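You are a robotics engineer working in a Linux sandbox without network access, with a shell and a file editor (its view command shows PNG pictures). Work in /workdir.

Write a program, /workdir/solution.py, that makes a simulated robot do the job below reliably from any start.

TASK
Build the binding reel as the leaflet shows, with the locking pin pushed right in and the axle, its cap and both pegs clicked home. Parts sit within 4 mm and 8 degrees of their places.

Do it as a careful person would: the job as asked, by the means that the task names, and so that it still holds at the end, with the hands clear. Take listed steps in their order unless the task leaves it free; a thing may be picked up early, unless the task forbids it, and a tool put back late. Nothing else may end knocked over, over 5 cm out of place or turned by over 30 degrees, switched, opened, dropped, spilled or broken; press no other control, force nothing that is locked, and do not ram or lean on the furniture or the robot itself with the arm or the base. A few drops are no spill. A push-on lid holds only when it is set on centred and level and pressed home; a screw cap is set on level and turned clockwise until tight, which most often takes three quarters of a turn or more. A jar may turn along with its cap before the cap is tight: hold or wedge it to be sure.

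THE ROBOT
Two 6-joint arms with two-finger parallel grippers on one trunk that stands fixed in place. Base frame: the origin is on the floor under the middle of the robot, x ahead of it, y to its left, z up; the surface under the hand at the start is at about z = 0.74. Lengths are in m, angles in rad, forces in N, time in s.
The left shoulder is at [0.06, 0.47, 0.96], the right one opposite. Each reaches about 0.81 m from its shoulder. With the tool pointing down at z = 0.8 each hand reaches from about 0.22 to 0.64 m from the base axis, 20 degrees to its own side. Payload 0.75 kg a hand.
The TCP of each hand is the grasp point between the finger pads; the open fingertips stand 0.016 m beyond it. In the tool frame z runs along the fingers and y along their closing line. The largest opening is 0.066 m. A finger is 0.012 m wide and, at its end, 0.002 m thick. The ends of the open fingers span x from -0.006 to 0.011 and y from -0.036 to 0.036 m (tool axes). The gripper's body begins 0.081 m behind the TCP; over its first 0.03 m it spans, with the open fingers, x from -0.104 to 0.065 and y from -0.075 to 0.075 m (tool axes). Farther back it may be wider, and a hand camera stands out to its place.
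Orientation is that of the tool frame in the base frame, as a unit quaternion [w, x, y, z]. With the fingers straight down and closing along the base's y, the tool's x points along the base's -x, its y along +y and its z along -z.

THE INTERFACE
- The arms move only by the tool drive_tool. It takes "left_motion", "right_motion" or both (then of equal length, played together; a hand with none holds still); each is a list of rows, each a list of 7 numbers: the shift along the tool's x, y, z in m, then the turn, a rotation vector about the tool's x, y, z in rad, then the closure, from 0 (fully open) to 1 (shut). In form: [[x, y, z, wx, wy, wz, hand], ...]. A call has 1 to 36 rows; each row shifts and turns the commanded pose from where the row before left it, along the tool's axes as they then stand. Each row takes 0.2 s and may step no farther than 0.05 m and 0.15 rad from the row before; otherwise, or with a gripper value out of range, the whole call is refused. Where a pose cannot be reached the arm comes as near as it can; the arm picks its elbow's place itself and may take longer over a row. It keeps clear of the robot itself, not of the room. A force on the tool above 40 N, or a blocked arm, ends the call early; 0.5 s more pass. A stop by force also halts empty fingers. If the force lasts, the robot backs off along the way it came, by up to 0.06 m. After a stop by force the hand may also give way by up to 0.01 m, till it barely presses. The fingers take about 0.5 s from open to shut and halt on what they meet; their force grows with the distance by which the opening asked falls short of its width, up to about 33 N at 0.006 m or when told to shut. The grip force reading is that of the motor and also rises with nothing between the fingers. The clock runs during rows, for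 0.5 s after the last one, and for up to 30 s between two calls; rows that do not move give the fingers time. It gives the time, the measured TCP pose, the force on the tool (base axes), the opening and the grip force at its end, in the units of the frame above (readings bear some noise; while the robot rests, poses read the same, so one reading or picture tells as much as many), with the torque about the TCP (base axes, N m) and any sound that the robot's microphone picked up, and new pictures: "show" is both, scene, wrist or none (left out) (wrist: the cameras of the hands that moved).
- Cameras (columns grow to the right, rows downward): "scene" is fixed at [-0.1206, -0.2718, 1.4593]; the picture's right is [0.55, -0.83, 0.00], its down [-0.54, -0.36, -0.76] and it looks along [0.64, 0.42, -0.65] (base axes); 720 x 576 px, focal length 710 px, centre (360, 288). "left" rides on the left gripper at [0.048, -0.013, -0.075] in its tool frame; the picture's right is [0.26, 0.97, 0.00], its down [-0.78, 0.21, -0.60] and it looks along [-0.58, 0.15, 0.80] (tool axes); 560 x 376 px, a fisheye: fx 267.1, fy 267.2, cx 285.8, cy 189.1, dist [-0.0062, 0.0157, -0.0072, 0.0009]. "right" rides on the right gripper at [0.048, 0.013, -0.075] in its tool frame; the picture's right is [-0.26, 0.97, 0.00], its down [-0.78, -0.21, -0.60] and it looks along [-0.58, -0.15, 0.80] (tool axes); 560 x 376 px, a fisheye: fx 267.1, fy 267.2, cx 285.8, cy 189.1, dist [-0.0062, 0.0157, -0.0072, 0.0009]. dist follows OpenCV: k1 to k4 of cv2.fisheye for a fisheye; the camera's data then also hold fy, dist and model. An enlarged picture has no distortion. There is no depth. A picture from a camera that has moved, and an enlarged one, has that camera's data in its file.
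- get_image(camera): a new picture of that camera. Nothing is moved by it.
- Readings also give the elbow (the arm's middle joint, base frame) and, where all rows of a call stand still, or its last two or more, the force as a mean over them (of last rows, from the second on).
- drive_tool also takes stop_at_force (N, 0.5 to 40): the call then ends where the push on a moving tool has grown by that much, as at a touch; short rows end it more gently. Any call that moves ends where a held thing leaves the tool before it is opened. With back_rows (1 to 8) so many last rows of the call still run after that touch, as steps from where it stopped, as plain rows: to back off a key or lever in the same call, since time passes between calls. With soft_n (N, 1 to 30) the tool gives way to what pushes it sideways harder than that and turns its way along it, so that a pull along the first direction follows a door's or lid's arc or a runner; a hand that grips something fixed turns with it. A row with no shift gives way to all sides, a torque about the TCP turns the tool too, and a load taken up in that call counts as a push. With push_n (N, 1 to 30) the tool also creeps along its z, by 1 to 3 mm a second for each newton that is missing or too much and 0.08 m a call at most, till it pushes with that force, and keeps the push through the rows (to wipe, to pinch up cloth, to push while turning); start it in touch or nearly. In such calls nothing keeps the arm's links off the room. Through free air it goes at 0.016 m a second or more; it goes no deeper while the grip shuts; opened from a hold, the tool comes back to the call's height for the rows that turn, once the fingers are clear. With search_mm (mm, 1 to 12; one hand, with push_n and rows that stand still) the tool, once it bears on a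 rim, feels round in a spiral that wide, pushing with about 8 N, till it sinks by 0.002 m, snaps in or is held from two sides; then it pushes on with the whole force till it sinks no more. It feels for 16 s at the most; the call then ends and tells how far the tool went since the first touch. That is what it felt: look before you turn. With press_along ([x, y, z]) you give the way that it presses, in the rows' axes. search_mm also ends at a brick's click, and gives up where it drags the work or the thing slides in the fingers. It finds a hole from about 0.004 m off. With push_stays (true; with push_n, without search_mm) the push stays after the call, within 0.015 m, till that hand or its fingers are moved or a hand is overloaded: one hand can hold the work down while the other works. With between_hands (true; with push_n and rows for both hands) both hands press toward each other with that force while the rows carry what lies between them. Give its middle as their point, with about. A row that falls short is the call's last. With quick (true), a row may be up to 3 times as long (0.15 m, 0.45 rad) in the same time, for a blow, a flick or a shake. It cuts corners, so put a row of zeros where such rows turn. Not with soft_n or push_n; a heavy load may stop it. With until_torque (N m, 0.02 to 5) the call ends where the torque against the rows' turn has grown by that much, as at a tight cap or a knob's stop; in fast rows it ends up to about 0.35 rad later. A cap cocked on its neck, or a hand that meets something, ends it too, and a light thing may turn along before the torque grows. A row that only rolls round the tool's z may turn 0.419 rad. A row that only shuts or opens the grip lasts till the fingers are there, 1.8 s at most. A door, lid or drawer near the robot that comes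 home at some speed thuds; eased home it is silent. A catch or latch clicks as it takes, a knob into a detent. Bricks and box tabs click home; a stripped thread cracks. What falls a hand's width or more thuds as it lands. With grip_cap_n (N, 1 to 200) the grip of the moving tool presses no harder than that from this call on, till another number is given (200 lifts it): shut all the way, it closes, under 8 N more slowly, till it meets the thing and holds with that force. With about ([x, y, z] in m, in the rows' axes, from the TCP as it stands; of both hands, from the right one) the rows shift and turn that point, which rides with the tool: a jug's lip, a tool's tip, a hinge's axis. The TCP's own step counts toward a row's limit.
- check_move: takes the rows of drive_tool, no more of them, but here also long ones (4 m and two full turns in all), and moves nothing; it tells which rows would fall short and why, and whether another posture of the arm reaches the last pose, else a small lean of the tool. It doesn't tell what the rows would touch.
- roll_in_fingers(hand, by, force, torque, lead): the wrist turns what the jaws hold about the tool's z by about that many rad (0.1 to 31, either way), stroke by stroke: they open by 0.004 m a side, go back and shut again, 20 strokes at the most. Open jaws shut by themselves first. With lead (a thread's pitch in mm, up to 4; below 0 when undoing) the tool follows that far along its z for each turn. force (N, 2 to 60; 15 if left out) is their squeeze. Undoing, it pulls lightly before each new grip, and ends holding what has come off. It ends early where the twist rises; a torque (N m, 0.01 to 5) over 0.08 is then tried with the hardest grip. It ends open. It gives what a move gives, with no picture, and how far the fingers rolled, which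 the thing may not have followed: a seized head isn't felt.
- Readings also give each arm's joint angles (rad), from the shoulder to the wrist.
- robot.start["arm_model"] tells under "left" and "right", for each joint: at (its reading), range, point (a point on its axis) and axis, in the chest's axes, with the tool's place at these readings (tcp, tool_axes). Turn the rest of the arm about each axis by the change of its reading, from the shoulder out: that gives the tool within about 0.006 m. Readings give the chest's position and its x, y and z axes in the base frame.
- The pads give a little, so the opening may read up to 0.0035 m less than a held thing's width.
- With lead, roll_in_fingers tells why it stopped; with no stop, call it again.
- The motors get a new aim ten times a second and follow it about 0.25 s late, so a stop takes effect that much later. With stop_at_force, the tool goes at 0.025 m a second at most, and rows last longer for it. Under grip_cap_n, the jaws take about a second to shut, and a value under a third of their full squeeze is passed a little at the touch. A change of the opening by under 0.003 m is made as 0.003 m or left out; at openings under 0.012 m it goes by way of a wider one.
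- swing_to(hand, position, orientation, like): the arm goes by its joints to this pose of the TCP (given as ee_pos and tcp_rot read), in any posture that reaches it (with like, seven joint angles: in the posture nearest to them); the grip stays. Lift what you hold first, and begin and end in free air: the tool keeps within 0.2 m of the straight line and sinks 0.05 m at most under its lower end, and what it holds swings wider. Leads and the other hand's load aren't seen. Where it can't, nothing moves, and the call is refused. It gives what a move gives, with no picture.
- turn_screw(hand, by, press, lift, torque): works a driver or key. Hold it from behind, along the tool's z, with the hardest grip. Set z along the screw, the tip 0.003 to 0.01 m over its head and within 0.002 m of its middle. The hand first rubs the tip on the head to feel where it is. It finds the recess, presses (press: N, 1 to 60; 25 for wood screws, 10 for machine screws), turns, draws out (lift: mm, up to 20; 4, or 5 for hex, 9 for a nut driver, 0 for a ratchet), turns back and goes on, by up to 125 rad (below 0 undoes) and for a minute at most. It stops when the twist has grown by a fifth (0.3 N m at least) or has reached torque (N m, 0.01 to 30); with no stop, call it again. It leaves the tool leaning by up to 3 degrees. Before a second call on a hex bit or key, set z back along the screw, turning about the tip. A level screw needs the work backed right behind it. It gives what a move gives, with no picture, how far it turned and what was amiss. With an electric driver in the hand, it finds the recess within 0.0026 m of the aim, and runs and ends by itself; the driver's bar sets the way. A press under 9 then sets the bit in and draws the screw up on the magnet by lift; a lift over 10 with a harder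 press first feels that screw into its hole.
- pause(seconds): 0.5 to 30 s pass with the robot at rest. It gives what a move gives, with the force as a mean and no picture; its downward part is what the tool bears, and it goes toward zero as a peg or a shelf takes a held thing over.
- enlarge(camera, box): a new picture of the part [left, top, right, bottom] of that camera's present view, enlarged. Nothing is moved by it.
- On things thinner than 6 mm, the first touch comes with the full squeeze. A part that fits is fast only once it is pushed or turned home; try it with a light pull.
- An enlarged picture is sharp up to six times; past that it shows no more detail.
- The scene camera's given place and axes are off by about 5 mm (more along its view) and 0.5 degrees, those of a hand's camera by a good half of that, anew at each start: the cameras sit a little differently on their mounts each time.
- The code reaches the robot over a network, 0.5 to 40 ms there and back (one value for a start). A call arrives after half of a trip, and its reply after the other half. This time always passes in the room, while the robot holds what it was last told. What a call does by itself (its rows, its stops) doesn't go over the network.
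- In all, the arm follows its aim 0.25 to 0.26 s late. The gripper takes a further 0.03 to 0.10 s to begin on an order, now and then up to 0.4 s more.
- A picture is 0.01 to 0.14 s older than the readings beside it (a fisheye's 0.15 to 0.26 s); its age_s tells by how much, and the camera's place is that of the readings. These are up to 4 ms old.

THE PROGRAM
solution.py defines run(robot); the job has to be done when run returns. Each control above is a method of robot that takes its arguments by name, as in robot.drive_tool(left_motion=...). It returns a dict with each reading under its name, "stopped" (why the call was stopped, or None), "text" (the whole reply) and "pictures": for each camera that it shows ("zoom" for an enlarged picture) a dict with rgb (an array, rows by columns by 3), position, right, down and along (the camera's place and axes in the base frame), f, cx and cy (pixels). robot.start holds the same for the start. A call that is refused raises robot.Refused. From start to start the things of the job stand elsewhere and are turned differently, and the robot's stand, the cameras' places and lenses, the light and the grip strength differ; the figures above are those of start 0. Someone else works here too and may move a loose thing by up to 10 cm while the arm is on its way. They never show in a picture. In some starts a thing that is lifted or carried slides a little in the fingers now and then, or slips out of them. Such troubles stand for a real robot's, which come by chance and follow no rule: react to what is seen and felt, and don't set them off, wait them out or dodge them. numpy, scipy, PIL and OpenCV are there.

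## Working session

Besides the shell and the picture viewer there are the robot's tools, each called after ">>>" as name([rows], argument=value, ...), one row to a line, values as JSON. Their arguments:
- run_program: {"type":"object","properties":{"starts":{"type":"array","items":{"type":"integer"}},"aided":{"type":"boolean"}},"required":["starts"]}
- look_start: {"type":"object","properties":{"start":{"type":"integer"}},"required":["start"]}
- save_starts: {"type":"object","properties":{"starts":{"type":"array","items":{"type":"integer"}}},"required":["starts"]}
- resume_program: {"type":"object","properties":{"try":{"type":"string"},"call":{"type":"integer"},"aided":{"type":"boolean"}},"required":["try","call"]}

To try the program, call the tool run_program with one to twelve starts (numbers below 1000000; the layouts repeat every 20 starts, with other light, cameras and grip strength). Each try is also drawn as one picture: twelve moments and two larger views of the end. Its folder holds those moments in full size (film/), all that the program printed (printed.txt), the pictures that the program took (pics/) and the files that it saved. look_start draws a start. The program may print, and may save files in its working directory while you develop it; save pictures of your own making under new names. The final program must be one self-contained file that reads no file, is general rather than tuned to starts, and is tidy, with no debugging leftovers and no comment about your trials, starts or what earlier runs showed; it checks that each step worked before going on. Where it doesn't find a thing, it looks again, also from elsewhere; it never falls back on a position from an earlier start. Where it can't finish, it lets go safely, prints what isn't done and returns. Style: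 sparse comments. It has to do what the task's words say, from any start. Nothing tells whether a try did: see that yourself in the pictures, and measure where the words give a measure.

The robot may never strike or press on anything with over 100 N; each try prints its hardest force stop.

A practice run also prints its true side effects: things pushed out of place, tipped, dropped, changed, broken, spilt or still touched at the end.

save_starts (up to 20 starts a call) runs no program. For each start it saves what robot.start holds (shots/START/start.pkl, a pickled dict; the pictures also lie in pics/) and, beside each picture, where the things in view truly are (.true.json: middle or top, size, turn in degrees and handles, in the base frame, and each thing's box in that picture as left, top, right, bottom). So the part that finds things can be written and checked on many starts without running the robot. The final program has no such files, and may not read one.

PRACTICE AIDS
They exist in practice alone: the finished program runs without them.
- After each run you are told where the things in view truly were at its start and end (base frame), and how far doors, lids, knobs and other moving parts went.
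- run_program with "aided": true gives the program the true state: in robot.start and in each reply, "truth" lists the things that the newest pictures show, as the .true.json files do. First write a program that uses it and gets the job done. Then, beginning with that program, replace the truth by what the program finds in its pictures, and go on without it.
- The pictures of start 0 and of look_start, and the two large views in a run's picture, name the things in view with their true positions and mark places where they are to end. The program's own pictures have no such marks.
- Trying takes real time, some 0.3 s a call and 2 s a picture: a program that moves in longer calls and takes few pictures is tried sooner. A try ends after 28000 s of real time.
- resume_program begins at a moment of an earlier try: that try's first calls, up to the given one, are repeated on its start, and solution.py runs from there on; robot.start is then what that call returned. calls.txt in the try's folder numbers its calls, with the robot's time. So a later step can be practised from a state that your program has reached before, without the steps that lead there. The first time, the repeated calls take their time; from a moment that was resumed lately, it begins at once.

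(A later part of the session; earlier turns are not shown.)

```bash
cd /workdir; cat src/job.py
```

```text
NOWHERE = pose((0.39, 0.2, -1))
LOOKOUTS = [np.array([x, y, TABLE]) for x in (0.36, 0.54) for y in np.arange(-0.25, 0.7, 0.22)]


def distance(A, B):
    return np.linalg.norm(apart(A, B) * (1, 1, 1, 0.12, 0.12, 0.12))


class Job:
    def __init__(self, robot):
        self.robot, self.world = robot, World(robot.start)
        self.eyes = Eyes(robot, self.world)
        self.arms = {hand: Arm(robot, self.world, hand) for hand in SIDE}
        self.width, self.worker, self.found, self.passes = {}, "left", None, 0
        for name in (*SUPPORTS, *PARTS):
            self.world.put(name, None, NOWHERE, doubt(1, 1))
        for name, part in PARTS.items():
            if part.cradle is not None:
                self.world.put(name, part.tray, part.cradle,
                               carried(doubt((1.5, 1.5, 0.5), (1, 1, 4)), pose(R=part.cradle[:3, :3].T)))

    def holds(self, hand):
        return any(self.world.parent[name] == hand for name in PARTS)

    def rest_joints(self, hand):
        return self.world.joints_for(hand, aim((0.3, 0.47 * SIDE[hand] - 0.05, 1.04), -Z, Y))

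    def route(self, hand, path):
        arm = self.arms[hand]
        arm.haven = None
        arm.follow(path)
        arm.haven = arm.pose

    def travel(self, hand, q, alone=False):
        """Move through free air; if there is no direct way, the other arm makes room and this one goes by its rest."""
        for mover in (None, hand) if alone else (None, OTHER[hand], hand):
            path = mover and Room(self.world, mover).route(self.rest_joints(mover))
            if path:
                self.route(mover, path)
            free = Room(self.world, hand, skip=SHAPES).clearance(q, 0.04, -0.02) > 0.02 or mover or alone
            path = free and Room(self.world, hand).route(q)
            if path:
                return self.route(hand, path)
        raise Trouble(f"no free way for the {hand} arm")

    def go(self, hand, T):
        self.travel(hand, self.arms[hand].joints(T))

    def park(self, hand):
        if np.abs(self.arms[hand].q - self.rest_joints(hand)).max() > 0.1:
            self.travel(hand, self.rest_joints(hand))

    def spot(self, name):
        return at(self.world.pose(name), SHAPES[name].middle), SHAPES[name].radius * 1.1 + 0.008

    def vantage(self, target, distance, shapes=(), way=-Z, hands=SIDE):
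        """Bring a camera, if it can be that of a free hand, to look at a point about that way; gives the hand."""
        for hand in sorted(hands, key=lambda hand: (self.holds(hand), SIDE[hand] * (0.06 - target[1]))):
            if np.linalg.norm(self.arms[OTHER[hand]].pose[:2, 3] - target[:2]) < 0.3:
                self.park(OTHER[hand])
            if not self.holds(hand) and self.arms[hand].gap < 0.05:
                self.arms[hand].grip(OPENING)
            path = plan_view(self.world, hand, target, distance, shapes, lambda sight: max(sight @ way, 0.05) ** 2)
            if path:
                self.route(hand, path)
                return hand

    def make_sure(self, name):
        """Find a thing once more from close by."""
        for way in (-Z, unit(X - Z)):
            middle, radius = self.spot(name)
            hand = self.vantage(middle, 0.32 if name in SUPPORTS else 0.17, [name], way)
            if hand:
                self.eyes.look(hand, [other for other in SUPPORTS if other != name and self.world.pose(other)[2, 3] > 0])
                if self.eyes.confirm(hand, name, middle, radius):
                    return True
        return False

    def search(self, name, near):
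        """Look for a thing with the scene camera, then with the hands' cameras, first near a point and then all over."""
        print("SEARCH", name, near)
        for hand in SIDE:
            self.park(hand)
        world, near, old, tried = self.world, np.r_[near[:2], TABLE], self.world.pose(name), []
        targets = [near] + sorted(LOOKOUTS, key=lambda target: np.linalg.norm(target - near))
        views = [(near, unit(way)) for way in (Y - Z, -Y - Z, X - Z)]
        for view in [None, (near, -Z), *[(target, -Z) for target in targets[1:3]], *views, *[(t, -Z) for t in targets[3:]]]:
            camera = self.vantage(view[0], 0.3, way=view[1]) if view else "scene"
            sightings = self.eyes.sightings(camera, name, *field_for(world, name)) if camera else []
            for T in [world.pose(camera + " camera") @ seen.pose for seen in sightings[:1 if view is None else 2]]:
                if all(np.linalg.norm(at(T, SHAPES[name].middle) - other) > 0.02 for other in tried):
                    tried.append(at(T, SHAPES[name].middle))
                    self.eyes.suppose(name, T)
                    if self.make_sure(name):
                        self.found = name
                        return
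                    world.put(name, None, old, doubt(1, 1))
        raise Trouble(f"the {name} is nowhere to be seen")

    def survey(self):
        """Find the trays, the base and the bar. Seeing them from several sides also measures the arms' errors."""
        for hand in SIDE:
            self.arms[hand].grip(OPENING)
            self.eyes.calibrate(hand)
        for name, y in (("green tray", -0.1), ("red tray", 0.5), ("base", 0.2)):
            self.search(name, (0.45, y))
        self.eyes.look("scene", SUPPORTS)
        for hand in ("right", "left"):
            if self.vantage(self.spot("base")[0], 0.32, ["base"], unit(-SIDE[hand] * Y - 0.7 * Z), [hand]):
                self.eyes.look(hand, SUPPORTS)
        self.search("bar", self.spot("red tray")[0])
        self.park("left")
        self.eyes.look("scene", SUPPORTS)

    def slide_base(self):
        """Push the base round with the fingertips, to where both hands can work on it."""
        world = self.world
        for _ in range(30):
            goal, B = base_station(world), world.pose("base")
            rooms = {hand: Room(world, hand) for hand in SIDE}
            print("base off", apart(B, goal)[[0, 1, 5]] * MM[[0, 1, 5]], round(station_rating(rooms, B), 2), round(station_rating(rooms, goal), 2))
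            if (distance(B, goal) < 0.035 and self.askew() < 0.25
                    and station_rating(rooms, B) > min(station_rating(rooms, goal) - 0.12, 0.7)):
                return
            plan = plan_shove(world, goal, [hand for hand in SIDE if not self.holds(hand)])
            if not plan:
                break
            try:
                self.shove(*plan)
            except Trouble as trouble:
                self.recover(trouble)
                self.search("base", self.spot("base")[0])
        if self.askew() > 0.45:
            raise Trouble("the base won't go where both hands reach it")

    def askew(self):
        return abs(wrap(yaw_of(self.world.pose("base")) - 3.02))

    def shove(self, shove, hand, poses):
        world, arm, B = self.world, self.arms[hand], self.world.pose("base")
        self.park(OTHER[hand])
        arm.grip(0)
        self.go(hand, raised(poses[0], 0.05))
        world.loosen("base", doubt((1, 1, 0), (0, 0, 0.5)))
        if not self.eyes.look(arm.hand, ["base"]) and not self.eyes.look("scene", ["base"]):
            raise Trouble("the base isn't where it was")
        poses = [level(world.pose("base")) @ inv(level(B)) @ T for T in poses]
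        place, yaw = planar(world.pose("base"))
        arm.line(poses[0])
        arm.line(poses[1], 0.3)
        drag = BASE_DRAG / np.hypot(1, (np.conj(shove.point) * shove.force).imag / BASE_RADIUS)
        aims = []
        for T, t in zip(poses[1:], np.linspace(0, 1, 5)):
            force = spatial(drag * shove.force * np.exp(1j * shoved(place, yaw, shove, t)[1]), -1.5)
            q = arm.joints(T)
            aims.append(q + SAG + SLACK * np.clip((arm.joints(poses[-1]) - arm.q) / 0.01, -1, 1) + arm.give(force, TIP))
        arm.drive(aims, pace=0.3)
        print("  shove", arm.hand, np.round(shove, 3), poses[0][:3, 2], "end", apart(arm.pose @ pose(TIP), poses[-1] @ pose(TIP))[:3] * 1000, self.robot.last[arm.hand + "_contact_force"])
        place, yaw = shoved(place, yaw, shove)
        world.put("base", None, flat(place.real, place.imag, TABLE, yaw), doubt((7, 7, 0.3), (0.1, 0.1, 4)))
        arm.line(pose(-0.01 * unit(force)) @ arm.pose)
        arm.leave(raised(arm.pose, 0.06))
        if "base" not in self.eyes.look(arm.hand, ["base", *OWNER]) and not self.eyes.look("scene", ["base"]):
            raise Trouble("the base didn't slide as expected")
        print("  miss", step_of(flat(place.real, place.imag, TABLE, yaw), world.pose("base"))[[0, 1, 5]] * MM[[0, 1, 5]], "of", np.degrees(wrap(yaw - yaw_of(B))).round())

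    def look_at(self, camera, name, spot=None):
        """Look at a part together with what carries or takes it; gives the names of those that were seen."""
        host = PARTS[name].host
        names = ([PARTS[host].host] if host != "base" else []) + [host, name]
        return self.eyes.look(camera, names, [spot or self.spot(name)])

    def gripping(self, hand):
        return abs(self.world.gap[hand] - self.width[hand]) < 0.0035

    def check_grip(self, hand, name):
        if not self.gripping(hand):
            raise Trouble(f"the {name} isn't in the fingers")

    def fetch(self, name):
        """Take a part from where it lies, or out of the other hand."""
        world, giver = self.world, self.world.parent[name]
        if giver in SIDE:
            score, choice = Choices(world, name).hand_over()
            if not choice:
                raise Trouble(f"the {name} can't be passed from hand to hand")
            self.go(giver, choice[0])
            hand, (grasp, width, slack) = OTHER[giver], choice[1]
        else:
            score, choice = Choices(world, name).pick(world.pose(name))
            if not choice:
                raise Trouble(f"the {name} lies where the fingers can't take it")
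            hand, (grasp, width, slack) = choice
            self.park(OTHER[hand])
        print("fetch", name, "from", giver, hand, round(score, 2), (world.pose(name) @ grasp)[:3, 2])
        arm, self.width[hand] = self.arms[hand], width - 0.001
        arm.grip(width + (min(slack, 0.014) if giver in SIDE else slack))
        self.go(hand, world.pose(name) @ grasp @ along(-standoff(name, grasp)))
        if giver in SIDE:
            world.shake(name)
            self.eyes.look(giver, [name], [self.spot(name)])
        seen = self.eyes.look(hand, [giver] * (giver in SUPPORTS) + [name], [self.spot(name)])
        if name not in seen and self.found != name and giver not in SIDE:
            return self.search(name, self.spot(name)[0])
        if giver not in SIDE and Choices(world, name).access(hand, [choice[1]], world.pose(name))[0] < -0.02:
            print("  replan")
            return
        self.found, T = None, world.pose(name) @ grasp
        if slack == SNUG:
            arm.line(T @ along(-0.008), 0.3)
            print("  trim", arm.trim(T @ along(-0.0055), TIP, 0.0007) * 1000)
            arm.press([(T @ along(-0.002), 0 * Z), (T, 3 * T[:3, 2])], TIP)
        else:
            arm.line(T @ along(-0.004), 0.3)
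            print("  trim", arm.trim(T, TIP, 0.001, tries=6) * 1000)
        arm.grip(0)
        print("  gap", arm.gap, "off", step_of(T, arm.pose) * MM)
        if not self.gripping(hand):
            arm.grip(max(arm.gap, width) + min(slack, 0.014))
            world.loosen(name, 9 * world.play(name))
            raise Trouble(f"the fingers missed the {name}")
        world.attach(name, hand)
        tips = grasp @ pose(TIP)
        world.loosen(name, carried(doubt((1.5, 3, 1.5), (4, 3, 4)), tips))
        centred = np.linalg.inv(carried(doubt((50, 0.4, 50), (1.5, 50, 1.5)), tips))
        world.observe(hand, name, Fit(inv(grasp), centred, np.zeros(6), 1, 1, 0))
        if giver in SIDE:
            arm.haven = None
            self.arms[giver].grip(self.width[giver] + 0.008)
            self.arms[giver].leave(self.arms[giver].pose @ along(-0.06))
        else:
            arm.leave(raised(arm.pose, 0.05))
        self.check_grip(hand, name)
        self.eyes.look(hand, [name], [self.spot(name)])
        print("  in hand", step_of(inv(grasp), world.local[name]) * MM)

    def hold_down(self, hand, target):
        """Press the base on the table with shut fingertips, so that it stands a push from the side."""
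        arm = self.arms[hand]
        score, T = plan_hold_down(self.world, hand, target)
        if T is not None: print("hold down", score, at(inv(self.world.pose("base")) @ T, TIP), T[:3, 2])
        if score <= 0:
            raise Trouble("no room to hold the base down")
        arm.grip(0)
        self.travel(hand, arm.joints(raised(T, 0.03)), alone=True)
        arm.line(raised(T, 0.003), 0.3)
        for force in (4, 9, 13, 17, 21):
            r = arm.press([(raised(T, -0.002), -Z * force)], TIP)
            if r[hand + "_contact_force"][2] > 19:
                break
        print("  holding", r[hand + "_contact_force"], apart(arm.pose, T) * MM)
        return arm

    def assume(self, name, proud):
        """Take it that a part is on the line to its seat, that far out."""
        part = PARTS[name]
        self.world.put(name, part.host, place_on_host(name, part.place) @ along(proud), doubt((0.4, 0.4, 2), (1, 1, 0.5)))
        self.world.shake("base", part.host, *["post"] * (part.host == "axle"))
        for other in WHEELS:
            if self.world.parent[other] == part.host and other != name and self.proud(other) > proud + 0.001:
                self.world.local[other] = place_on_host(other, PARTS[other].place) @ along(proud)

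    def proud(self, name):
        """How far a part stands out from its seat."""
        return (inv(place_on_host(name, PARTS[name].place)) @ self.world.local[name])[2, 3]

    def review(self, name):
        """See where on its line a part is that has been let go of; tells whether it is there at all."""
        if [camera for camera in (self.worker, "scene") if name in self.look_at(camera, name)]:
            return True
        believed, (middle, radius) = self.proud(name), self.spot(name)
        for way in (-Y - Z, X - Z, Y - Z):
            hand = self.vantage(middle, 0.17, [name], unit(way))
            if hand and name in self.look_at(hand, name):
                return True
            pics = hand and self.eyes.shoot(hand, [(middle, radius + PARTS[name].stroke / 2)])
            for proud in np.arange(0, PARTS[name].stroke, 0.008) if hand else ():
                self.assume(name, proud)
                if self.eyes.measure(hand, pics, name):
                    return True
            self.assume(name, believed)
        return False

    def lose(self, name):
        near = self.spot(name)[0]
        self.world.put(name, None, NOWHERE, doubt(1, 1))
        self.search(name, near)

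    def recover(self, trouble=None):
        """Take both hands back to free air."""
        if trouble:
            print(f"Trying again: {trouble}.")
        for arm in self.arms.values():
            try:
                arm.relax()
                if arm.haven is not None:
                    arm.leave(arm.haven)
            except Trouble:
                arm.haven = None

    def next_step(self, name, count, pushes):
        """Do what a part needs next; tells whether it is home."""
        world, part, parent = self.world, PARTS[name], self.world.parent[name]
        if parent in SIDE and not self.gripping(parent):
            self.lose(name)
        elif parent in SIDE:
            score, place = plan_place(world, parent, name, Grasp(inv(world.local[name]), world.gap[parent]))
            print("place", name, round(score, 2), (world.pose("base") @ place @ inv(world.local[name]))[:3, 2])
            if score > 0:
                Fitting(self, parent, name, place).run(count)
            else:
                self.passes += 1
                if self.passes > 4:
                    raise Trouble(f"neither hand can bring the {name} to its place")
                self.fetch(name)
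        elif world.pose(name)[2, 3] < 0:
            self.lose(name)
        elif parent != part.host:
            self.fetch(name)
        elif not self.review(name):
            self.lose(name)
        else:
            proud = self.proud(name)
            print("  proud", proud * 1000, step_of(place_on_host(name, part.place), world.local[name]) * MM, world.clicks > count)
            if name in CLICKS:
                home = world.clicks > count or (len(pushes) > 2 and proud < 0.001)
            else:
                home = proud < (0.03 if name == "roll" else 0.0015 + 0.0005 * len(pushes))
            if home:
                return True
            pushes.append(proud)
            Push(self, name).run(count)

    def mount(self, name):
        count, pushes, troubles, self.passes = self.world.clicks, [], [], 0
        for _ in range(24):
            try:
                if self.next_step(name, count, pushes):
                    return
            except Trouble as trouble:
                troubles.append(str(trouble))
                if troubles.count(str(trouble)) > 2:
                    raise
                self.recover(trouble)
        raise Trouble(f"the {name} won't go home")

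    def put_down(self, hand, name):
        arm = self.arms[hand]
        score, T = plan_put_down(self.world, hand, name)
        if score > 0:
            self.go(hand, raised(T, 0.05))
            arm.line(T, 0.2)
            arm.grip(arm.gap + 0.012)
            self.world.attach(name, None)
            arm.leave(raised(arm.pose, 0.06))

    def finish(self):
        """Lay down what is still held and take the hands out of the way."""
        for hand in SIDE:
            try:
                for name in PARTS:
                    if self.world.parent[name] == hand:
                        self.put_down(hand, name)
                self.park(hand)
            except Trouble as trouble:
                print(f"The {hand} hand stays where it is: {trouble}.")


def run(robot):
    job, undone = Job(robot), list(PARTS)
    try:
        job.survey()
        job.slide_base()
        while undone:
            job.mount(undone[0])
            undone.pop(0)
    except (Trouble, robot.Refused) as trouble:
        print(f"Giving up: {trouble}. Not in place: {', '.join(undone)}.")
        job.recover()
    job.finish()
```

```bash
cd /workdir; cat src/plan.py
```

```text
ROBOT = "left", "right", "left arm", "right arm"
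STAND = [Shape().block((0, 0.176), span(y, 0.15), (0.7, 0.856), BLACK) for y in (-0.6, -0.3, 0, 0.3, 0.6)] \
    + [Shape().rod((0.8, 0.98), 0.1, BLACK, centre=shoulder(hand)[:2]) for hand in SIDE]


def leaflet_foot(world):
    """The leaflet stands behind the trays; nothing is to go beyond this x."""
    return np.mean([world.pose(name)[0, 3] for name in OWNER]) + 0.18


class Room:
    """How freely one hand, with what it holds, can be placed among the other things."""

    def __init__(self, world, hand, gap=None, skip=(), load=None):
        self.world, self.hand = world, hand
        bodies = world.bodies()
        held = [name for name in bodies if world.parent.get(name) == hand]
        gap = world.gap[hand] if gap is None else gap
        self.points = np.vstack([hand_shape(2 * round(gap * 500)).skin] + ([] if load is None else [load])
                                + [at(world.local[name], SHAPES[name].skin) for name in held if name not in skip])
        self.things = [(shape, inv(T), at(T, shape.middle)) for name, (shape, T) in bodies.items()
                       if name not in (hand, hand + " arm", *held, *skip)]
        self.things += [(shape, np.eye(4), shape.middle) for shape in STAND]
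        self.leaflet = leaflet_foot(world)

    def clearance(self, q, far=0.03, behind=np.inf):
        T, joints, _ = chain(self.hand, q + self.world.offsets[self.hand])
        points = at(T @ self.world.local[self.hand], self.points[self.points[:, 2] < behind])
        forearm = np.linspace(joints[2], joints[3], 8)
        before = np.maximum(self.leaflet + 0.4 * (points[:, 2] - TABLE) - points[:, 0], points[:, 2] - 1.02)
        least = min(far, points[:, 2].min() - TABLE, np.maximum(before, np.abs(points[:, 1] - 0.2) - 0.3).min())
        for shape, back, middle in self.things:
            near = points[((points - middle) ** 2).sum(1) < (shape.radius + least) ** 2]
            if len(near) and least > -0.002:
                least = min(least, shape.clearance(at(back, near), least).min())
            if np.linalg.norm(forearm - middle, axis=1).min() < shape.radius + 0.08:
                least = min(least, shape.clearance(at(back, forearm), 0.08).min() - 0.045)
        return least

    def ease(self, T):
        """From 0 at the arm's limits to 1 well within them; None out of reach."""
        q = self.world.joints_for(self.hand, T, 0.004)
        if q is None:
            return None, -1.0
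        true = q + self.world.offsets[self.hand]
        stretch = UPPER + FORE - np.linalg.norm(chain(self.hand, true)[1][3] - shoulder(self.hand))
        return q, min(stretch / 0.06, (true - LOW).min() / 0.5, (HIGH - true).min() / 0.5, 1.0)

    def rate(self, poses, wanted=0.012):
        """How good a run of poses is: above 0 if all are within reach and touch nothing."""
        joints, ease = zip(*map(self.ease, poses))
        if min(ease) < 0:
            return -1.0
        free = min(self.clearance(q, wanted) for q in joints) / wanted
        return np.sqrt(min(ease) * free) if free > 0 else free / 10

    def route(self, goal):
        """Joint angles that lead to the goal, in an arc round what stands in the way; None if there is no way."""
        start, t, rng = self.world.q[self.hand], np.linspace(0, 1, 21)[1:, None], np.random.default_rng(0)
        wanted = np.minimum(np.minimum(self.clearance(start) * 0.7 + t * 0.1,
                                       self.clearance(goal) * 0.7 + (1 - t) * 0.1), 0.025)[:, 0]
        up, order = -np.eye(6)[1], rng.permutation(len(t) - 1)
        arcs = [(lift * up, lift * up, late) for lift, late in ((0, 0), (0.15, 0), (0.3, 0), (0.3, 0.2), (0.5, 0.2))]
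        arcs += [(*(rng.uniform(0, 0.7, (2, 1)) * up + rng.normal(size=(2, 6)) * wide), rng.uniform(0, 0.6))
                 for wide in np.linspace(0.05, 0.5, 150)]
        for leave, arrive, late in arcs:
            path = (start + np.clip((t - 0.5) * (1 + late) + 0.5, 0, 1) * (goal - start)
                    + np.abs(np.sin(np.pi * t)) ** 0.8 * (leave + t * (arrive - leave)))
            true = path[:-1] + self.world.offsets[self.hand]
            if (true > LOW).all() and (true < HIGH).all() and all(self.clearance(path[i]) >= wanted[i] for i in order):
                return list(path)
        return None


# The hand's pose on a part, the width held, and how much wider the fingers open to take it.
Grasp = namedtuple("Grasp", "pose width slack", defaults=[0.018])
SNUG = 0.01


def grasps(point, straight, toward, closing, tilts, depth, width, slack=0.018):
    """Grasps that pinch `point` that deep behind the fingertips, at each tilt and either way round."""
    return [Grasp(aim(point, np.cos(t) * straight + np.sin(t) * toward, k * closing) @ pose(Z * depth - TIP), width, slack)
            for t in np.radians(tilts) for k in (1, -1)]


def across(height, tilts, depth, width, side=X, closing=Y):
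    """Spare grasps from one side at a height of the part, leaning toward its foot or, below 0, toward its head."""
    return grasps((0, 0, height), side, -Z, closing, tilts, depth, width, 0.012)


def by_bore(radius, half):
    """Grasps for a wheel that lies flat, with the corner of one fingertip in its bore and the other on its rim."""
    return [Grasp(aim((-radius / 2 - 0.002, 0, face * (half - 0.0038)), -face * Z, k * X)
                  @ pose(R=rot(Y * 0.45)) @ pose(0.0042 * X - TIP), radius - 0.006, SNUG)
            for face in (1, -1) for k in (1, -1)]


ANY_SPIN = np.radians(np.arange(-180, 180, 10))
# In the part's frame: how it is best taken, how else if it lies awkwardly, and how it may be turned about its z.
Hold = namedtuple("Hold", "grasps spare spins")
PEG_HOLD = Hold(grasps((0, 0, 0.033), -Z, X, Y, (25, 40), 0.006, 0.014),
                across(0.035, (38, 0), 0.003, 0.014) + across(0.018, (0, -30, -60), 0.003, 0.014), ANY_SPIN)
HOLDS = {
    "post": Hold(grasps((0, 0, 0.07), -Z, Y, X, (15, 25, 35), 0.01, 0.024),
                 [grasp for side, closing, width in ((Y, X, 0.024), (X, Y, 0.04)) for k in (1, -1)
                  for grasp in across(0.085, (65, 40, 0), 0.005, width, k * side, closing)
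                  + across(0.035, (0, -35), 0.005, width, k * side, closing)], [0]),
    "pin": Hold(grasps((0, 0, 0.042), X, -Z, Y, (28, 35), 0.004, 0.008),
                across(0.045, (15,), 0.003, 0.008) + across(0.076, (0, 30), 0.004, 0.018)
                + across(0.022, (0, -30), 0.0025, 0.008), ANY_SPIN),
    "axle": Hold(grasps((0, 0, 0.064), X, -Z, Y, (0, 15, 30), 0.008, 0.01),
                 across(0.06, (0, 20), 0.0035, 0.01) + across(0.09, (0, 30), 0.003, 0.01)
                 + across(0.032, (0, -30), 0.0035, 0.01), ANY_SPIN),
    "spacer": Hold(grasps((0, 0, 0), X, -Z, Y, (0, 20, 40), 0.003, 0.026),
                   across(0.002, (0, 55, 90), 0.003, 0.026) + across(-0.002, (-40,), 0.003, 0.026), ANY_SPIN),
    "plain disc": Hold(grasps((-0.033, 0, 0), X, Y, Z, (0,), 0, 0.008), by_bore(0.055, 0.004), ANY_SPIN),
    "roll": Hold(grasps((-0.025, 0, 0), X, Y, Z, (0,), 0, 0.032), by_bore(0.0377, 0.016), ANY_SPIN),
    "crank disc": Hold(grasps((-0.041, 0, 0), X, Y, Z, (0,), 0, 0.008), by_bore(0.055, 0.004), ANY_SPIN),
    "cap": Hold(grasps((0, 0, 0.01), X, -Z, Y, (0, 20, 40), 0.003, 0.027),
                across(0.012, (0, 55, 90), 0.003, 0.027) + across(0.006, (-30, -60, -90), 0.003, 0.027), ANY_SPIN),
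    "first peg": PEG_HOLD,
    "second peg": PEG_HOLD,
    "bar": Hold(grasps((-0.028, 0, 0.007), -Z, X, Y, (25, 33, 40), 0.003, 0.022),
                grasps((-0.028, 0, 0.007), -Z, X, Y, (0,), 0.003, 0.022, 0.012)
                + grasps((-0.024, 0.003, 0.006), -Y, X, Z, (0, 35), 0.004, 0.012, 0.012)
                + grasps((-0.024, -0.003, 0.006), Y, X, Z, (0, 35), 0.004, 0.012, 0.012), [0, np.pi]),
}
OWNER = {"red tray": "left", "green tray": "right"}
# How far short of their seats the fingers must let go of parts, and how far from the axle wheels are pushed.
SHORT = {"pin": 0.035, "roll": 0.02}
WHEELS = {"spacer": 0.011, "plain disc": 0.014, "roll": 0.019, "crank disc": 0.014}


def best(options):
    """The (score, choice) pair with the highest score."""
    return max(options, key=lambda pair: pair[0])


def standoff(name, grasp):
    """How far back from a grasp the fingertips are well clear of the part."""
    return max(TIP[2] - at(inv(grasp), SHAPES[name].corners)[:, 2].min() + 0.025, 0.045)


def plan_place(world, hand, name, grasp):
    """The best turn of a part about its axis for putting it in with this grasp: (score, place on the base)."""
    part, room = PARTS[name], Room(world, hand, grasp.width + 0.008, skip=(name, *ROBOT))
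    if name in WHEELS and name != "spacer" and abs(grasp.pose[2, 1]) < 0.5:
        return 0, None
    places = [part.place @ spun(spin) for spin in HOLDS[name].spins]
    return best((room.rate([world.pose("base") @ place @ along(d) @ grasp.pose
                            for d in (SHORT.get(name, 0), part.stroke + 0.02)], 0.02), place) for place in places)


def compatible(held, taken):
    """Whether one hand can take a part with one grasp while the other holds it with another."""
    for out, back, loose, wide in ((0, 0, 0, 0), (0, 0, 0, 12), (0, 0, 7, 0), (0.012, 0, 7, 0), (0, 0.012, 0, 12),
                                   (0.03, 0, 7, 0), (0, 0.03, 0, 12)):
        giver, taker = hand_shape(round(held.width * 1000) + loose), hand_shape(round(taken.width * 1000) + wide)
        T = along(out) @ inv(held.pose) @ taken.pose @ along(-back)
        if giver.clearance(at(T, taker.skin), 0.004).min() < 0.003 or taker.clearance(at(inv(T), giver.skin), 0.004).min() < 0.003:
            return False
    return taken.slack > SNUG


def turned(name, grasp, step=1):
    spins = HOLDS[name].spins
    return [grasp._replace(pose=spun(spin) @ grasp.pose) for spin in spins[::step if len(spins) > 2 else 1]]


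@lru_cache(None)
def passes_to(name, i, j):
    every = HOLDS[name].grasps + HOLDS[name].spare
    return any(compatible(every[i], taken) for taken in turned(name, every[j], 3))


class Choices:
    """The ways to take a part, from where it lies or out of the other hand."""

    def __init__(self, world, name):
        self.world, self.name, self.rated = world, name, {}
        self.grasps = HOLDS[name].grasps + HOLDS[name].spare

    def worth(self, hand, i, passes=2):
        """How well the part goes in from this grasp, if need be after so many passes from hand to hand."""
        if (hand, i, passes) not in self.rated:
            if not passes:
                worth = plan_place(self.world, hand, self.name, self.grasps[i])[0]
            elif (worth := self.worth(hand, i, 0)) < 0.05:
                onward = sorted(((self.worth(OTHER[hand], j, passes - 1), j) for j in range(len(self.grasps))), reverse=True)
                worth = max(worth, next((0.05 * then for then, j in onward if then > 0 and passes_to(self.name, i, j)), 0))
            self.rated[hand, i, passes] = worth
        return self.rated[hand, i, passes]

    def access(self, hand, grasps, T):
        """The best of these grasps, all equally wide, for taking the part at pose T: (score, grasp)."""
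        width, slack, options = grasps[0].width, grasps[0].slack, [(-1, None)]
        shut, wide = (Room(self.world, hand, gap, skip=(self.name, *ROBOT)) for gap in (width, width + slack))
        for grasp in grasps:
            G = raised(T @ grasp.pose, 0.0015)
            if G[2, 2] < -0.35 and shut.rate([G], 0.004) > -0.03:
                score = min(wide.rate([G, G @ along(-0.04)], 0.008), shut.rate([G, raised(G, 0.05)], 0.004))
                options.append((score * (2 - G[2, 2]) / 3, grasp))
        return best(options)

    def pick(self, T):
        """The hand and grasp that suit both taking the part at pose T and putting it in: (score, (hand, grasp))."""
        options = [(0, None)]
        for i, grasp in enumerate(self.grasps):
            if i == len(HOLDS[self.name].grasps) and best(options)[0] > 0.1:
                break
            for hand in SIDE:
                score, taken = self.access(hand, turned(self.name, grasp), T)
                score *= 1.3 if hand == OWNER[PARTS[self.name].tray] else 1
                if score > best(options)[0]:
                    options.append((score * self.worth(hand, i), (hand, taken)))
        return best(options)

    def hand_over(self):
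        """Where the hand that has the part offers it, and the other hand's grasp: (score, (pose, grasp))."""
        world, giver, options = self.world, self.world.parent[self.name], [(0, None)]
        taker, held = OTHER[giver], Grasp(inv(world.local[self.name]), world.gap[giver])
        rooms = {hand: Room(world, hand, skip=(self.name, *ROBOT)) for hand in SIDE}
        offers = [(rooms[giver].rate([T], 0.03), T) for point in ((0.37, 0, 0.92), (0.37, 0.05, 1.0))
                  for _, T in leanings(point, (0.3, -SIDE[giver], -0.6), (0, 0.45, 0.9))]
        for i in sorted(range(len(self.grasps)), key=lambda i: -self.worth(taker, i)):
            for grasp in turned(self.name, self.grasps[i], 3):
                if 0.6 * self.worth(taker, i) > best(options)[0] and compatible(held, grasp):
                    reaches = [(score, T, T @ inv(held.pose) @ grasp.pose) for score, T in offers if score > 0.4]
                    options += [(self.worth(taker, i) * score * rooms[taker].rate([N, N @ along(-0.06)], 0.03), (T, grasp))
                                for score, T, N in reaches if (N[1, 2] - T[1, 2]) * SIDE[giver] > 0.7]
        return best(options)


def leanings(point, way, leans):
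    """Tool poses with the fingertips' foremost edge on a point, leaning from that way by these angles, to all sides."""
    poses = [(lean, aim(point, way, (0.6, 0.8, 0.01)) @ spun(turn) @ pose(R=rot(X * lean)) @ spun(roll))
             for lean in leans for turn in np.linspace(0, 2 * np.pi, 12 if lean else 1, endpoint=False)
             for roll in np.arange(8) * np.pi / 4]
    return [(lean, T @ pose(-TIP - 0.0045 * X * np.clip(4 * T[:3, 0] @ unit(way), -1, 1))) for lean, T in poses]


def in_view(world, hand, T, target):
    """From 0 to 1, how near the middle of the hand's picture the target lies."""
    return np.clip(unit(at(inv(T @ world.local[hand + " camera"]), target))[2] / 0.8, 0, 1)


def plan_push(world, name, seat):
    """The hand, and its pose in the part's frame, for pushing a part to its seat: (score, (hand, pose))."""
    top, options = (SHAPES[name].solids[0].points if name in WHEELS else SHAPES[name].corners)[:, 2].max(), []
    points = [(0, 0, top)] if name not in WHEELS else spatial(WHEELS[name] * 1j ** np.arange(1, 4), top)
    for hand in SIDE:
        room = Room(world, hand, 0, skip=(name, *ROBOT))
        for point in points:
            for lean, G in leanings(point, -Z, (0, 0.3, 0.55, 0.8)):
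                score = room.rate([seat @ along(d) @ G for d in (0, 0.03 + SHORT.get(name, 0))])
                options.append((score * np.cos(lean) ** 2 * (1 - 0.5 * abs(G[2, 1])), (hand, G)))
    return best(options)


def plan_hold_down(world, hand, target):
    """The pose of shut fingertips on the deck that keeps clear of the work at the target: (score, pose)."""
    room, B, options = Room(world, hand, 0, skip=["base"]), world.pose("base"), [(0, None)]
    for x in (0.11, 0.07, 0.03, -0.01, -0.04):
        for y in (0.068, 0.03, -0.025, -0.068):
            for lean, T in leanings(at(B, (x, y, DECK)), -Z, (0, 0.3, 0.55, 0.75)):
                q, ease = room.ease(T)
                score = max(ease, 0) ** 0.3 * np.cos(lean) * (1 + 2 * x) * (3 + in_view(world, hand, T, target))
                if score > best(options)[0] and SHAPES["base"].clearance(at(inv(B) @ raised(T, 0.012), room.points)).min() > 0.008:
                    options.append((score * room.clearance(q, 0.04, -0.015) / 0.04, T))
    return best(options)


def plan_put_down(world, hand, name):
    """The hand's pose that lays what it holds back in its cradle, or else on a free spot: (score, pose)."""
    part, bodies, grasp = PARTS[name], world.bodies(), inv(world.local[name])
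    bare, laden = Room(world, hand, skip=[name]), Room(world, hand)
    spots = [np.array([x, y, 0.002]) for x in np.arange(0.32, 0.58, 0.05) for y in np.arange(-0.2, 0.65, 0.06)]
    options = [(laden, 1, pose(spot + Z * support_height(bodies, spot)) @ T) for spot in spots for T in resting_poses(name)[::8]]
    if part.cradle is not None:
        options += [(bare, 5, raised(world.pose(part.tray) @ part.cradle @ spun(spin), 0.002)) for spin in HOLDS[name].spins]
    return best((worth * room.rate([T @ grasp, raised(T @ grasp, 0.05)], 0.002), T @ grasp) for room, worth, T in options)


def plan_view(world, hand, target, distance, shapes, want=None, keep=0.025):
    """The way to where a hand's camera best sees these things near the target point, or None.

    `want` rates the line of sight.
    """
    room, bodies, mount, options = Room(world, hand), world.bodies(), world.local[hand + " camera"], []
    gaze = rot(Y * 0.2)
    for rise in np.radians([12, 25, 40, 55, 70, 88]):
        for turn in np.linspace(0, 2 * np.pi, int(20 * np.cos(rise)) + 1, endpoint=False):
            sight = rot(Z * turn) @ rot(Y * rise) @ X
            for far in (distance, 1.3 * distance, 1.7 * distance):
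                poses = [aim(target - far * sight, sight, np.cross(Z, sight)) @ spun(roll) @ pose(R=gaze)
                         @ pose(-mount[:3, 3]) for roll in np.arange(-3, 3) * np.pi / 3]
                score, q = best((ease - 0.05 * np.abs(q - world.q[hand]).sum(), q) if ease > 0 else (-9, q)
                                for q, ease in map(room.ease, poses))
                if score > -9:
                    options.append(((want(sight) if want else 1) * distance / far * np.clip(score + 0.8, 0.1, 1), q))
    chosen = 0, None
    for score, q in sorted(options, key=lambda pair: -pair[0]):
        if score <= chosen[0]:
            break
        if room.clearance(q, keep + 0.001) > keep:
            eye = (world.tool(hand, q) @ mount)[:3, 3]
            shown = min(share_in_sight(bodies, name, eye, target, (hand, hand + " arm")) for name in shapes) if shapes else 1
            if score * shown > chosen[0] and (path := room.route(q)):
                chosen = score * shown, path
    return chosen[1]


def share_in_sight(bodies, name, eye, target, skip):
    """How much of a thing's edges near the target the other things leave in sight."""
    shape, T = bodies[name]
    points = at(T, shape.edges(at(inv(T), eye), 0.004)[0])
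    points = points[np.argsort(np.linalg.norm(points - target, axis=1))[:120]]
    depth, free = np.linalg.norm(points - eye, axis=1), np.ones(len(points), bool)
    for other, (shape, T) in bodies.items():
        if other != name and other not in skip:
            free &= shape.first_hit(at(inv(T), eye), unit(points - eye) @ T[:3, :3])[0] > depth - 0.002
    return free.mean()
```

```bash
cd /workdir; cat src/eyes.py src/find.py src/arm.py
```

```text
def white_of(rgb):
    """The camera's colour cast, from the pixels that are nearly grey."""
    rgb = np.asarray(rgb, float)[::3, ::3, :3].reshape(-1, 3)
    value = rgb.max(1)
    white = np.median(rgb[(value - rgb.min(1) < 0.2 * value) & (value > 90) & (value < 245)], 0)
    return white / white.mean()


class Eyes:
    """Takes pictures and tells the world's filter where the things in them are."""

    def __init__(self, robot, world):
        self.robot, self.world, self.lens, self.white = robot, world, {}, {}
        for camera, data in robot.start["pictures"].items():
            self.white[camera] = white_of(data["rgb"])
            pic = self.lens[camera] = Picture(data, self.white[camera])
            if camera in SIDE:
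                mount = inv(read_pose(robot.start, camera)) @ pic.pose
                world.put(camera + " camera", camera, mount, doubt((3, 3, 5), 0.35))
            else:
                world.put("scene camera", None, pic.pose, doubt((4, 4, 7), 0.4))

    def shoot(self, camera, spots=()):
        """The whole view, and an enlarged picture of each ball (centre, radius) that is in it."""
        self.world.read(self.robot.pause(seconds=0.5))
        lens, view = self.lens[camera], inv(self.world.pose(camera + " camera"))
        shots = [self.robot.get_image(camera=camera)["pictures"][camera]]
        for centre, radius in spots:
            c = at(view, centre)
            px, half = lens.project(c), max(radius / np.linalg.norm(c) * lens.f[0], 45)
            if c[2] > 0 and lens.shows(px, 10) and half < 190:
                px = np.clip(px, half, np.maximum(lens.size - half, half))
                box = np.clip(np.r_[px - half, px + half], 0, np.tile(lens.size, 2))
                shots.append(self.robot.enlarge(camera=camera, box=[int(b) for b in box])["pictures"]["zoom"])
        return [Picture(data, self.white[camera]) for data in shots]

    def match(self, camera, pics, name, looser=0):
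        view = inv(self.world.pose(camera + " camera"))
        bodies = {other: (shape, view @ T) for other, (shape, T) in self.world.bodies().items()}
        M, cov = self.world.between(camera + " camera", name)
        shape = bodies.pop(name)[0]
        return fit(pics, shape, M, 2 * cov + doubt(0.5, 0.2) + looser, list(bodies.values()))

    def measure(self, camera, pics, name):
        """Refine where a thing is; tells whether it was seen. A poor match is tried again with more leeway."""
        seen, leeway = self.match(camera, pics, name), 0
        if seen is None or seen.support < 40 * seen.share:
            return False
        for wider in (3, 8):
            if seen.share < 0.72 - 0.02 * wider:
                play = wider ** 2 * (self.world.play(name) if name in SHAPES else doubt(1.5, 0.2))
                other = self.match(camera, pics, name, play)
                if other and other.share > max(seen.share + 0.13, 0.6) and other.support > 1.15 * seen.support:
                    seen, leeway = other, play
        loose = name in PARTS and self.world.parent[name] not in (*SIDE, PARTS[name].host)
        good = seen.share > (0.58 if name == "base" else 0.42) and seen.support > 25 and seen.firm >= 0.25 * loose - 0.01
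        if good:
            self.world.loosen(name if name in SHAPES else name + " camera", leeway)
            self.world.observe(camera + " camera", name, seen)
        return good

    def look(self, camera, names, spots=()):
        pics = self.shoot(camera, spots)
        return {name for name in names if self.measure(camera, pics, name)}

    def sightings(self, camera, name, middle, reach, spots=()):
        """Fits, the likeliest first, for a thing that lies loose within that reach of a point."""
        world, pics, options = self.world, self.shoot(camera, spots), []
        view, shape = inv(world.pose(camera + " camera")), SHAPES[name]
        others = {other: (shape, view @ T) for other, (shape, T) in world.bodies().items()}
        load = {member: inv(others[name][1]) @ others.pop(member)[1] for member in world.family(name)[::-1]}
        for score, T in likely_poses(world, camera, pics[0], name, middle, reach):
            around = [*others.values(), *[(SHAPES[member], view @ T @ load[member]) for member in load if member != name]]
            leeway = doubt((8, 8, 10), 3) if name in SUPPORTS else carried(doubt(4, 7), pose(shape.middle))
            seen = fit(pics, shape, view @ T, leeway, around)
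            if seen and seen.share > 0.5 and seen.support > 20 and score > 0.5:
                merit = seen.share / 2 if name in SUPPORTS else (seen.firm + 0.05) * coloured(pics[-1], shape, seen.pose, around)
                options.append((score * seen.share ** 2 * merit, seen))
        return [seen for rating, seen in sorted(options, key=lambda pair: -pair[0]) if rating > 0.05]

    def suppose(self, name, T):
        """Take it that a loose thing is near that pose."""
        if name in SUPPORTS:
            self.world.put(name, None, level(T), doubt((30, 30, 0.3), (0.1, 0.1, 10)))
        else:
            self.world.put(name, None, T, carried(doubt((30, 30, 4), 10), pose(SHAPES[name].middle, T[:3, :3].T)))

    def confirm(self, camera, name, middle, radius):
        """Find a loose thing from close by; tells whether it is there beyond doubt."""
        reach = np.full(2, 0.025 + 0.3 * radius)
        for seen in self.sightings(camera, name, middle[:2], reach, [(middle, radius + 0.015)])[:1]:
            if seen.share > 0.6 if name in SUPPORTS else seen.firm > (0.55 if name == "bar" else 0.3):
                T = self.world.pose(camera + " camera") @ seen.pose
                self.suppose(name, T)
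                self.world.observe(camera + " camera", name, seen)
                return True
        return False

    def calibrate(self, hand):
        """Find how the hand's camera sits from the outlines of its open fingers."""
        return self.look(hand, [hand], [(at(self.world.pose(hand), (0.004, 0, 0)), 0.055)])


# The directions, in a thing's own frame, that may point down when it lies loose.
RESTS = {"post": (-Z, X, -X, Y, -Y), "pin": (X - 0.076 * Z,), "axle": (X + 0.036 * Z,), "spacer": (X, -Z),
         "plain disc": (X, -Z), "roll": (X, -Z), "crank disc": (X, -Z, Z - 0.31 * X), "cap": (X, Z, -Z),
         "first peg": (X, -Z), "second peg": (X, -Z), "bar": (-Z, Y)}
SUPPORTS = "base", "red tray", "green tray"


def field_for(world, name):
    """The middle and half size of the part of the table where a thing may be."""
    if name in SUPPORTS:
        return np.array([0.46, 0.2]), np.array([0.3, 0.66])
    left, right = (world.pose(tray)[:2, 3] for tray in ("red tray", "green tray"))
    return (left + right) / 2 - (0.005, 0), np.array([0.2, (left - right)[1] / 2 + 0.26])


def resting_poses(name):
    """Ways in which a thing can lie on a level support with its middle over the origin."""
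    shape, poses = SHAPES[name], []
    for down in RESTS.get(name, [-Z]):
        T = inv(aim(shape.middle, -down, X if abs(down[1]) > 0.5 else Y))
        T = raised(T, -at(T, shape.corners)[:, 2].min())
        alike = shape.tubes and abs(down[2]) == 1 and down[0] == 0 and name != "crank disc"
        poses += [spun(yaw) @ T for yaw in np.linspace(0, 2 * np.pi, 1 if alike else 48, endpoint=False)]
    return poses


def support_height(bodies, point):
    tops = [bodies[name][1][2, 3] + (DECK if name == "base" else TRAY - TABLE) for name in SUPPORTS
            if name in bodies and (abs(at(inv(bodies[name][1]), point)[:2]) < SHAPES[name].corners[:, :2].max(0)).all()]
    return max(tops, default=TABLE)


def edge_field(image, faint):
    """Edge strengths from 0 to 1 as complex numbers whose angles are twice those of the edges."""
    g = (cv2.Scharr(image, -1, 1, 0) + 1j * cv2.Scharr(image, -1, 0, 1)) / 16
    g = (np.atleast_3d(g) ** 2).sum(2)
    return g / (np.abs(g) + faint ** 2)


def top_view(pic, camera, grid, colours, others, window):
    """The picture laid on a level grid, as planes of evidence for these colours and for edges.

    With a window, colours count only where they stand out from so many cells around.
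    """
    eye, local = camera[:3, 3], at(inv(camera), grid)
    pixel = np.linalg.norm(local, axis=2).min() / pic.f[0]
    pic = pic.reduced(max(int(np.linalg.norm(grid[0, 1] - grid[0, 0]) / pixel), 1))
    px = pic.project(local)
    rgb, coarse = pic.sample(pic.rgb, px), grid[::3, ::3]
    rays, hidden = unit(coarse - eye).reshape(-1, 3), False
    for name, (shape, T) in others.items():
        far, colour = shape.first_hit(at(inv(T), eye), rays @ T[:3, :3])
        hidden |= np.isfinite(far) & ((colour == WOOD) | (name not in SUPPORTS))
    hidden = cv2.resize(hidden.reshape(coarse.shape[:2]).astype(np.float32), grid.shape[1::-1])
    tone, unlike = np.log(rgb + 25), 1
    if window:
        ground = np.log(cv2.medianBlur(np.uint8(np.clip(rgb, 0, 255)), window | 1) + np.float32(25))
        unlike = np.clip(np.linalg.norm(tone - ground, axis=2) / 0.2 - 0.25, 0, 1)
    edges = edge_field(tone, 0.12)
    planes = [looks_like(rgb, colour) * unlike for colour in colours] + [edges.real, edges.imag]
    return np.float32(planes * ((1 - hidden) * pic.shows(px, 1) * (local[..., 2] > 0)))


def stencil(solids, T, eye, centre, cell, half, colours):
    """What the planes of a top view would show round `centre` with these (colour, corners) at pose T."""
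    paint = np.zeros((2 * half + 1,) * 2, np.uint8)
    for colour, corners in sorted(solids, key=lambda solid: at(T, solid[1])[:, 2].max()):
        rays = at(T, corners) - eye
        spots = (eye + rays * (centre[2] - eye[2]) / rays[:, 2:] - centre)[:, 1::-1] / cell + half
        cv2.fillConvexPoly(paint, cv2.convexHull(np.round(spots * 8).astype(np.int32)), colour + 1, shift=3)
    body = np.float32(paint > 0)
    ring, edges = cv2.dilate(body, np.ones((7, 7))) - body, edge_field(cv2.blur(body, (3, 3)), 0.4)
    planes = [(inside - ring * inside.sum() / (ring.sum() + 1)) / body.sum()
              for inside in (np.float32(paint == colour + 1) for colour in colours)]
    return np.float32(planes + [part / np.abs(edges).sum() for part in (edges.real, edges.imag)])


def likely_poses(world, camera, pic, name, middle, reach, count=12):
    """Where a thing, with all that it carries, may lie within that reach of a point, by matching its silhouette."""
    shape, view, tile = SHAPES[name], world.pose(camera + " camera"), 56
    others, eye = world.bodies(), view[:3, 3]
    solids = [(solid.colour, at(inv(world.pose(name)) @ others[member][1], solid.points))
              for member in world.family(name) for solid in SHAPES[member].solids]
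    others = {other: body for other, body in others.items() if other not in world.family(name)}
    colours = list({colour for colour, _ in solids})
    cell = max(shape.radius / 24, 0.001)
    half, poses, found = int(shape.radius / cell * 1.5) + 8, resting_poses(name), []
    counts, size = np.ceil(np.multiply(reach, 2) / cell / tile).astype(int), tile + 2 * half
    x, y = (m + (np.arange(n * tile + 2 * half) - half - n * tile / 2) * cell for m, n in zip(middle, counts))
    height = TABLE + (shape.middle[2] if name in SUPPORTS else 0.02)
    grid = np.dstack([*np.meshgrid(x, y, indexing="ij"), np.full((len(x), len(y)), height)])
    planes = top_view(pic, view, grid, colours, others, name in PARTS and int(2.5 * np.median(np.ptp(shape.corners, axis=0)) / cell))
    for i, j in np.ndindex(*counts):
        patch = planes[:, i * tile:i * tile + size, j * tile:j * tile + size]
        if patch[:len(colours)].sum() < 40:
            continue
        centre, spectrum = grid[i * tile + size // 2, j * tile + size // 2], fft.rfft2(patch, (160, 160))
        floor = support_height(others, centre) if name in PARTS else TABLE
        for T in poses:
            lift = floor + at(T, shape.middle)[2] - height
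            T = pose(centre + (centre - eye) * lift / (height - eye[2]) - Z * at(T, shape.middle)[2]) @ T
            wanted = fft.rfft2(stencil(solids, T, eye, centre, cell, half, colours), (160, 160))
            _, score, _, spot = cv2.minMaxLoc(fft.irfft2((spectrum * wanted.conj()).sum(0))[:tile, :tile])
            shift = (np.array(spot[::-1]) - tile // 2) * cell * (1 + lift / (height - eye[2]))
            if (abs(at(T, shape.middle)[:2] + shift - middle) < np.add(reach, 0.01)).all():
                found.append((score, pose(np.r_[shift, 0]) @ T))
    kept = []
    for score, T in sorted(found, key=lambda pair: -pair[0]):
        if len(kept) < count and all(np.linalg.norm(at(T, shape.middle) - at(other, shape.middle)) > shape.radius / 3
                                     or np.linalg.norm(apart(T, other)[3:]) > 0.45 for _, other in kept):
            kept.append((score, T))
    if name in PARTS and PARTS[name].cradle is not None:
        T = world.pose(PARTS[name].tray) @ PARTS[name].cradle
        kept += [(1, T)] * bool((abs(at(T, shape.middle)[:2] - middle) < reach).all())
    return kept


OPENING = 0.066
# For each joint: N m/rad, and in rad the usual and greatest lag by friction, the lag at rest and the least step.
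STIFFNESS = np.array([64, 200, 170, 52, 90, 6.0])
SLACK = np.array([2.5, 13, 5, 3, 4.5, 4]) / 1000
BAND = np.array([4.5, 18, 11, 7, 7, 7]) / 1000
SAG = np.array([0, -8, 0, 0, -4, 0]) / 1000
JUMP = np.array([2.5, 2.5, 2.5, 5, 5, 6]) / 1000


class Trouble(Exception):
    pass


class Arm:
    """Drives one arm by its joints and makes up for their friction and give."""

    def __init__(self, robot, world, hand):
        self.robot, self.world, self.hand = robot, world, hand
        self.aim, self.closure, self.haven = self.q.copy(), 0.0, None

    @property
    def q(self):
        return self.world.q[self.hand]

    @property
    def pose(self):
        return self.world.pose(self.hand)

    @property
    def gap(self):
        return self.world.gap[self.hand]

    def joints(self, T):
        q = self.world.joints_for(self.hand, T)
        if q is None:
            raise Trouble(f"the {self.hand} hand can't reach that far")
        return q

    def drive(self, aims=(), rest=0, pace=1.0, **options):
        rows, last = [], self.aim
        for goal in aims:
            reach = np.abs(jacobian(self.hand, last)[:3] * (goal - last)).sum() / 0.05 + np.abs(goal - last).sum() / 0.15
            path = [fk(self.hand, q) for q in np.linspace(last, goal, int(3 * reach / pace) + 2)]
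            begin = path[0]
            for T, after in zip(path[1:], path[2:] + [None]):
                d = None if after is None else step_of(begin, after) / pace
                if d is None or np.linalg.norm(d[:3]) > 0.045 or np.linalg.norm(d[3:]) > 0.14:
                    rows.append([*map(float, step_of(begin, T)), self.closure])
                    begin = T
            last = goal
        rows += [[0.0] * 6 + [self.closure]] * rest
        self.aim = last.copy()
        for i in range(0, len(rows), 36):
            reply = self.robot.drive_tool(**{self.hand + "_motion": rows[i:i + 36]}, **options)
            self.world.read(reply)
            if "out of reach" in reply["text"]:
                self.aim = self.q + SAG
                raise Trouble(f"the {self.hand} arm fell short")
            if reply["stopped"]:
                self.aim = self.q.copy()
                break
        return reply

    def follow(self, path, pace=1.0, tries=4):
        """Move through free air along these joint angles."""
        way = np.clip((path[-1] - [self.q, *path][max(len(path) - 4, 0)]) / 0.01, -1, 1)
        lags = [SAG + SLACK * np.clip((b - a) / 0.005, -1, 1) for a, b in zip([self.q, *path], path)]
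        gap, reply = self.gap, self.drive(np.add(path, lags), 1, pace)
        if reply["stopped"]:
            # A thing held by its rim may be reported lost while the fingers still have it.
            if tries and "left the tool" in reply["stopped"] and abs(self.gap - gap) < 0.002:
                reached = np.argmin(np.linalg.norm(np.subtract(path, self.q), axis=1))
                return self.follow(path[min(reached + 1, len(path) - 1):], pace, tries - 1)
            raise Trouble(f"the {self.hand} arm was stopped: {reply['stopped']}")
        # The robot's own aim is not told, so the lag that shows corrects what is believed of it.
        excess = self.aim - self.q - lags[-1]
        self.aim -= np.where(np.abs(way) == 1, excess - np.clip(excess / 2, -0.003, 0.003), 0)

    def line(self, T, pace=0.5):
        start = self.pose
        d = apart(T, start)
        n = int(max(np.linalg.norm(d[:3]) / 0.02, np.linalg.norm(d[3:]) / 0.1)) + 1
        self.follow([self.joints(nudged(start, d * i / n)) for i in range(1, n + 1)], pace)

    def leave(self, T):
        """End a piece of close work at a pose in free air."""
        self.line(T, 0.3)
        self.haven = None

    def trim(self, T, point, within, loose=None, tries=10):
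        """Bring a point of the tool to where it is at pose T, moving only joints whose least step helps."""
        if np.linalg.norm(apart(T, self.pose) * (1, 1, 1, 0.1, 0.1, 0.1)) > 0.008:
            self.line(T, 0.3)
        weight = np.diag([1, 1, 1, 0.04, 0.04, 0.04])
        if loose is not None:
            weight[:3, :3] -= 0.7 * np.outer(loose, loose)
        boost = np.zeros(6)
        for _ in range(tries):
            error = weight @ apart(T @ pose(point), self.pose @ pose(point))
            if np.linalg.norm(error) < within:
                break
            J = jacobian(self.hand, self.q + self.world.offsets[self.hand])
            J[:3] += np.cross(J[3:].T, self.pose[:3, :3] @ point).T
            J = weight @ J
            best = np.inf, None
            for chosen in (np.arange(1, 64)[:, None] >> np.arange(6) & 1) > 0:
                step = np.zeros(6)
                step[chosen] = np.linalg.lstsq(np.vstack([J[:, chosen], 0.01 * np.eye(6)[chosen][:, chosen]]),
                                               np.r_[error, np.zeros(chosen.sum())], None)[0]
                step = np.sign(step) * np.maximum(np.abs(step), JUMP)
                cost = ((error - J @ step) ** 2).sum() + ((J * JUMP * 0.6 * chosen) ** 2).sum()
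                best = min(best, (cost, step), key=lambda pair: pair[0])
            step, before = best[1], self.q
            way = np.sign(step)
            resting = self.q + SAG + np.clip(self.aim - self.q - SAG, -0.5 * SLACK, 0.5 * SLACK)
            self.drive([np.where(way, self.q + step + SAG + way * SLACK + boost * (boost * way > 0), resting)], 1)
            self.aim = self.q + SAG + np.clip(self.aim - self.q - SAG, -BAND, BAND)
            boost = np.where(way * (self.q - before) < 0.4 * np.abs(step), boost * (boost * way > 0) + way * 0.002, 0)
            boost = np.clip(boost, SLACK - BAND - 0.002, BAND - SLACK + 0.002)
        return np.linalg.norm(weight @ apart(T @ pose(point), self.pose @ pose(point)))

    def give(self, force, point=(0, 0, 0), torque=(0, 0, 0)):
        """How far the joints' aims must lead for the tool to exert this force and torque."""
        torque = torque + np.cross(self.pose[:3, :3] @ point, force)
        return jacobian(self.hand, self.q + self.world.offsets[self.hand]).T @ np.r_[force, torque] / STIFFNESS

    def press(self, steps, point, pace=0.15, **options):
        """Go through (pose, force) steps, bearing with that force at a point of the tool."""
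        aims, last = [], self.q
        for T, force in steps:
            q = self.joints(T)
            aims.append(q + SAG + SLACK * np.clip((q - last) / 0.003, -1, 1) + self.give(force, point))
            last = q
        return self.drive(aims, 1, pace, **options)

    def relax(self):
        return self.drive([self.q + SAG], 1)

    def grip(self, gap):
        self.closure = float(np.clip(1 - gap / OPENING, 0, 1))
        return self.drive(rest=3)
```

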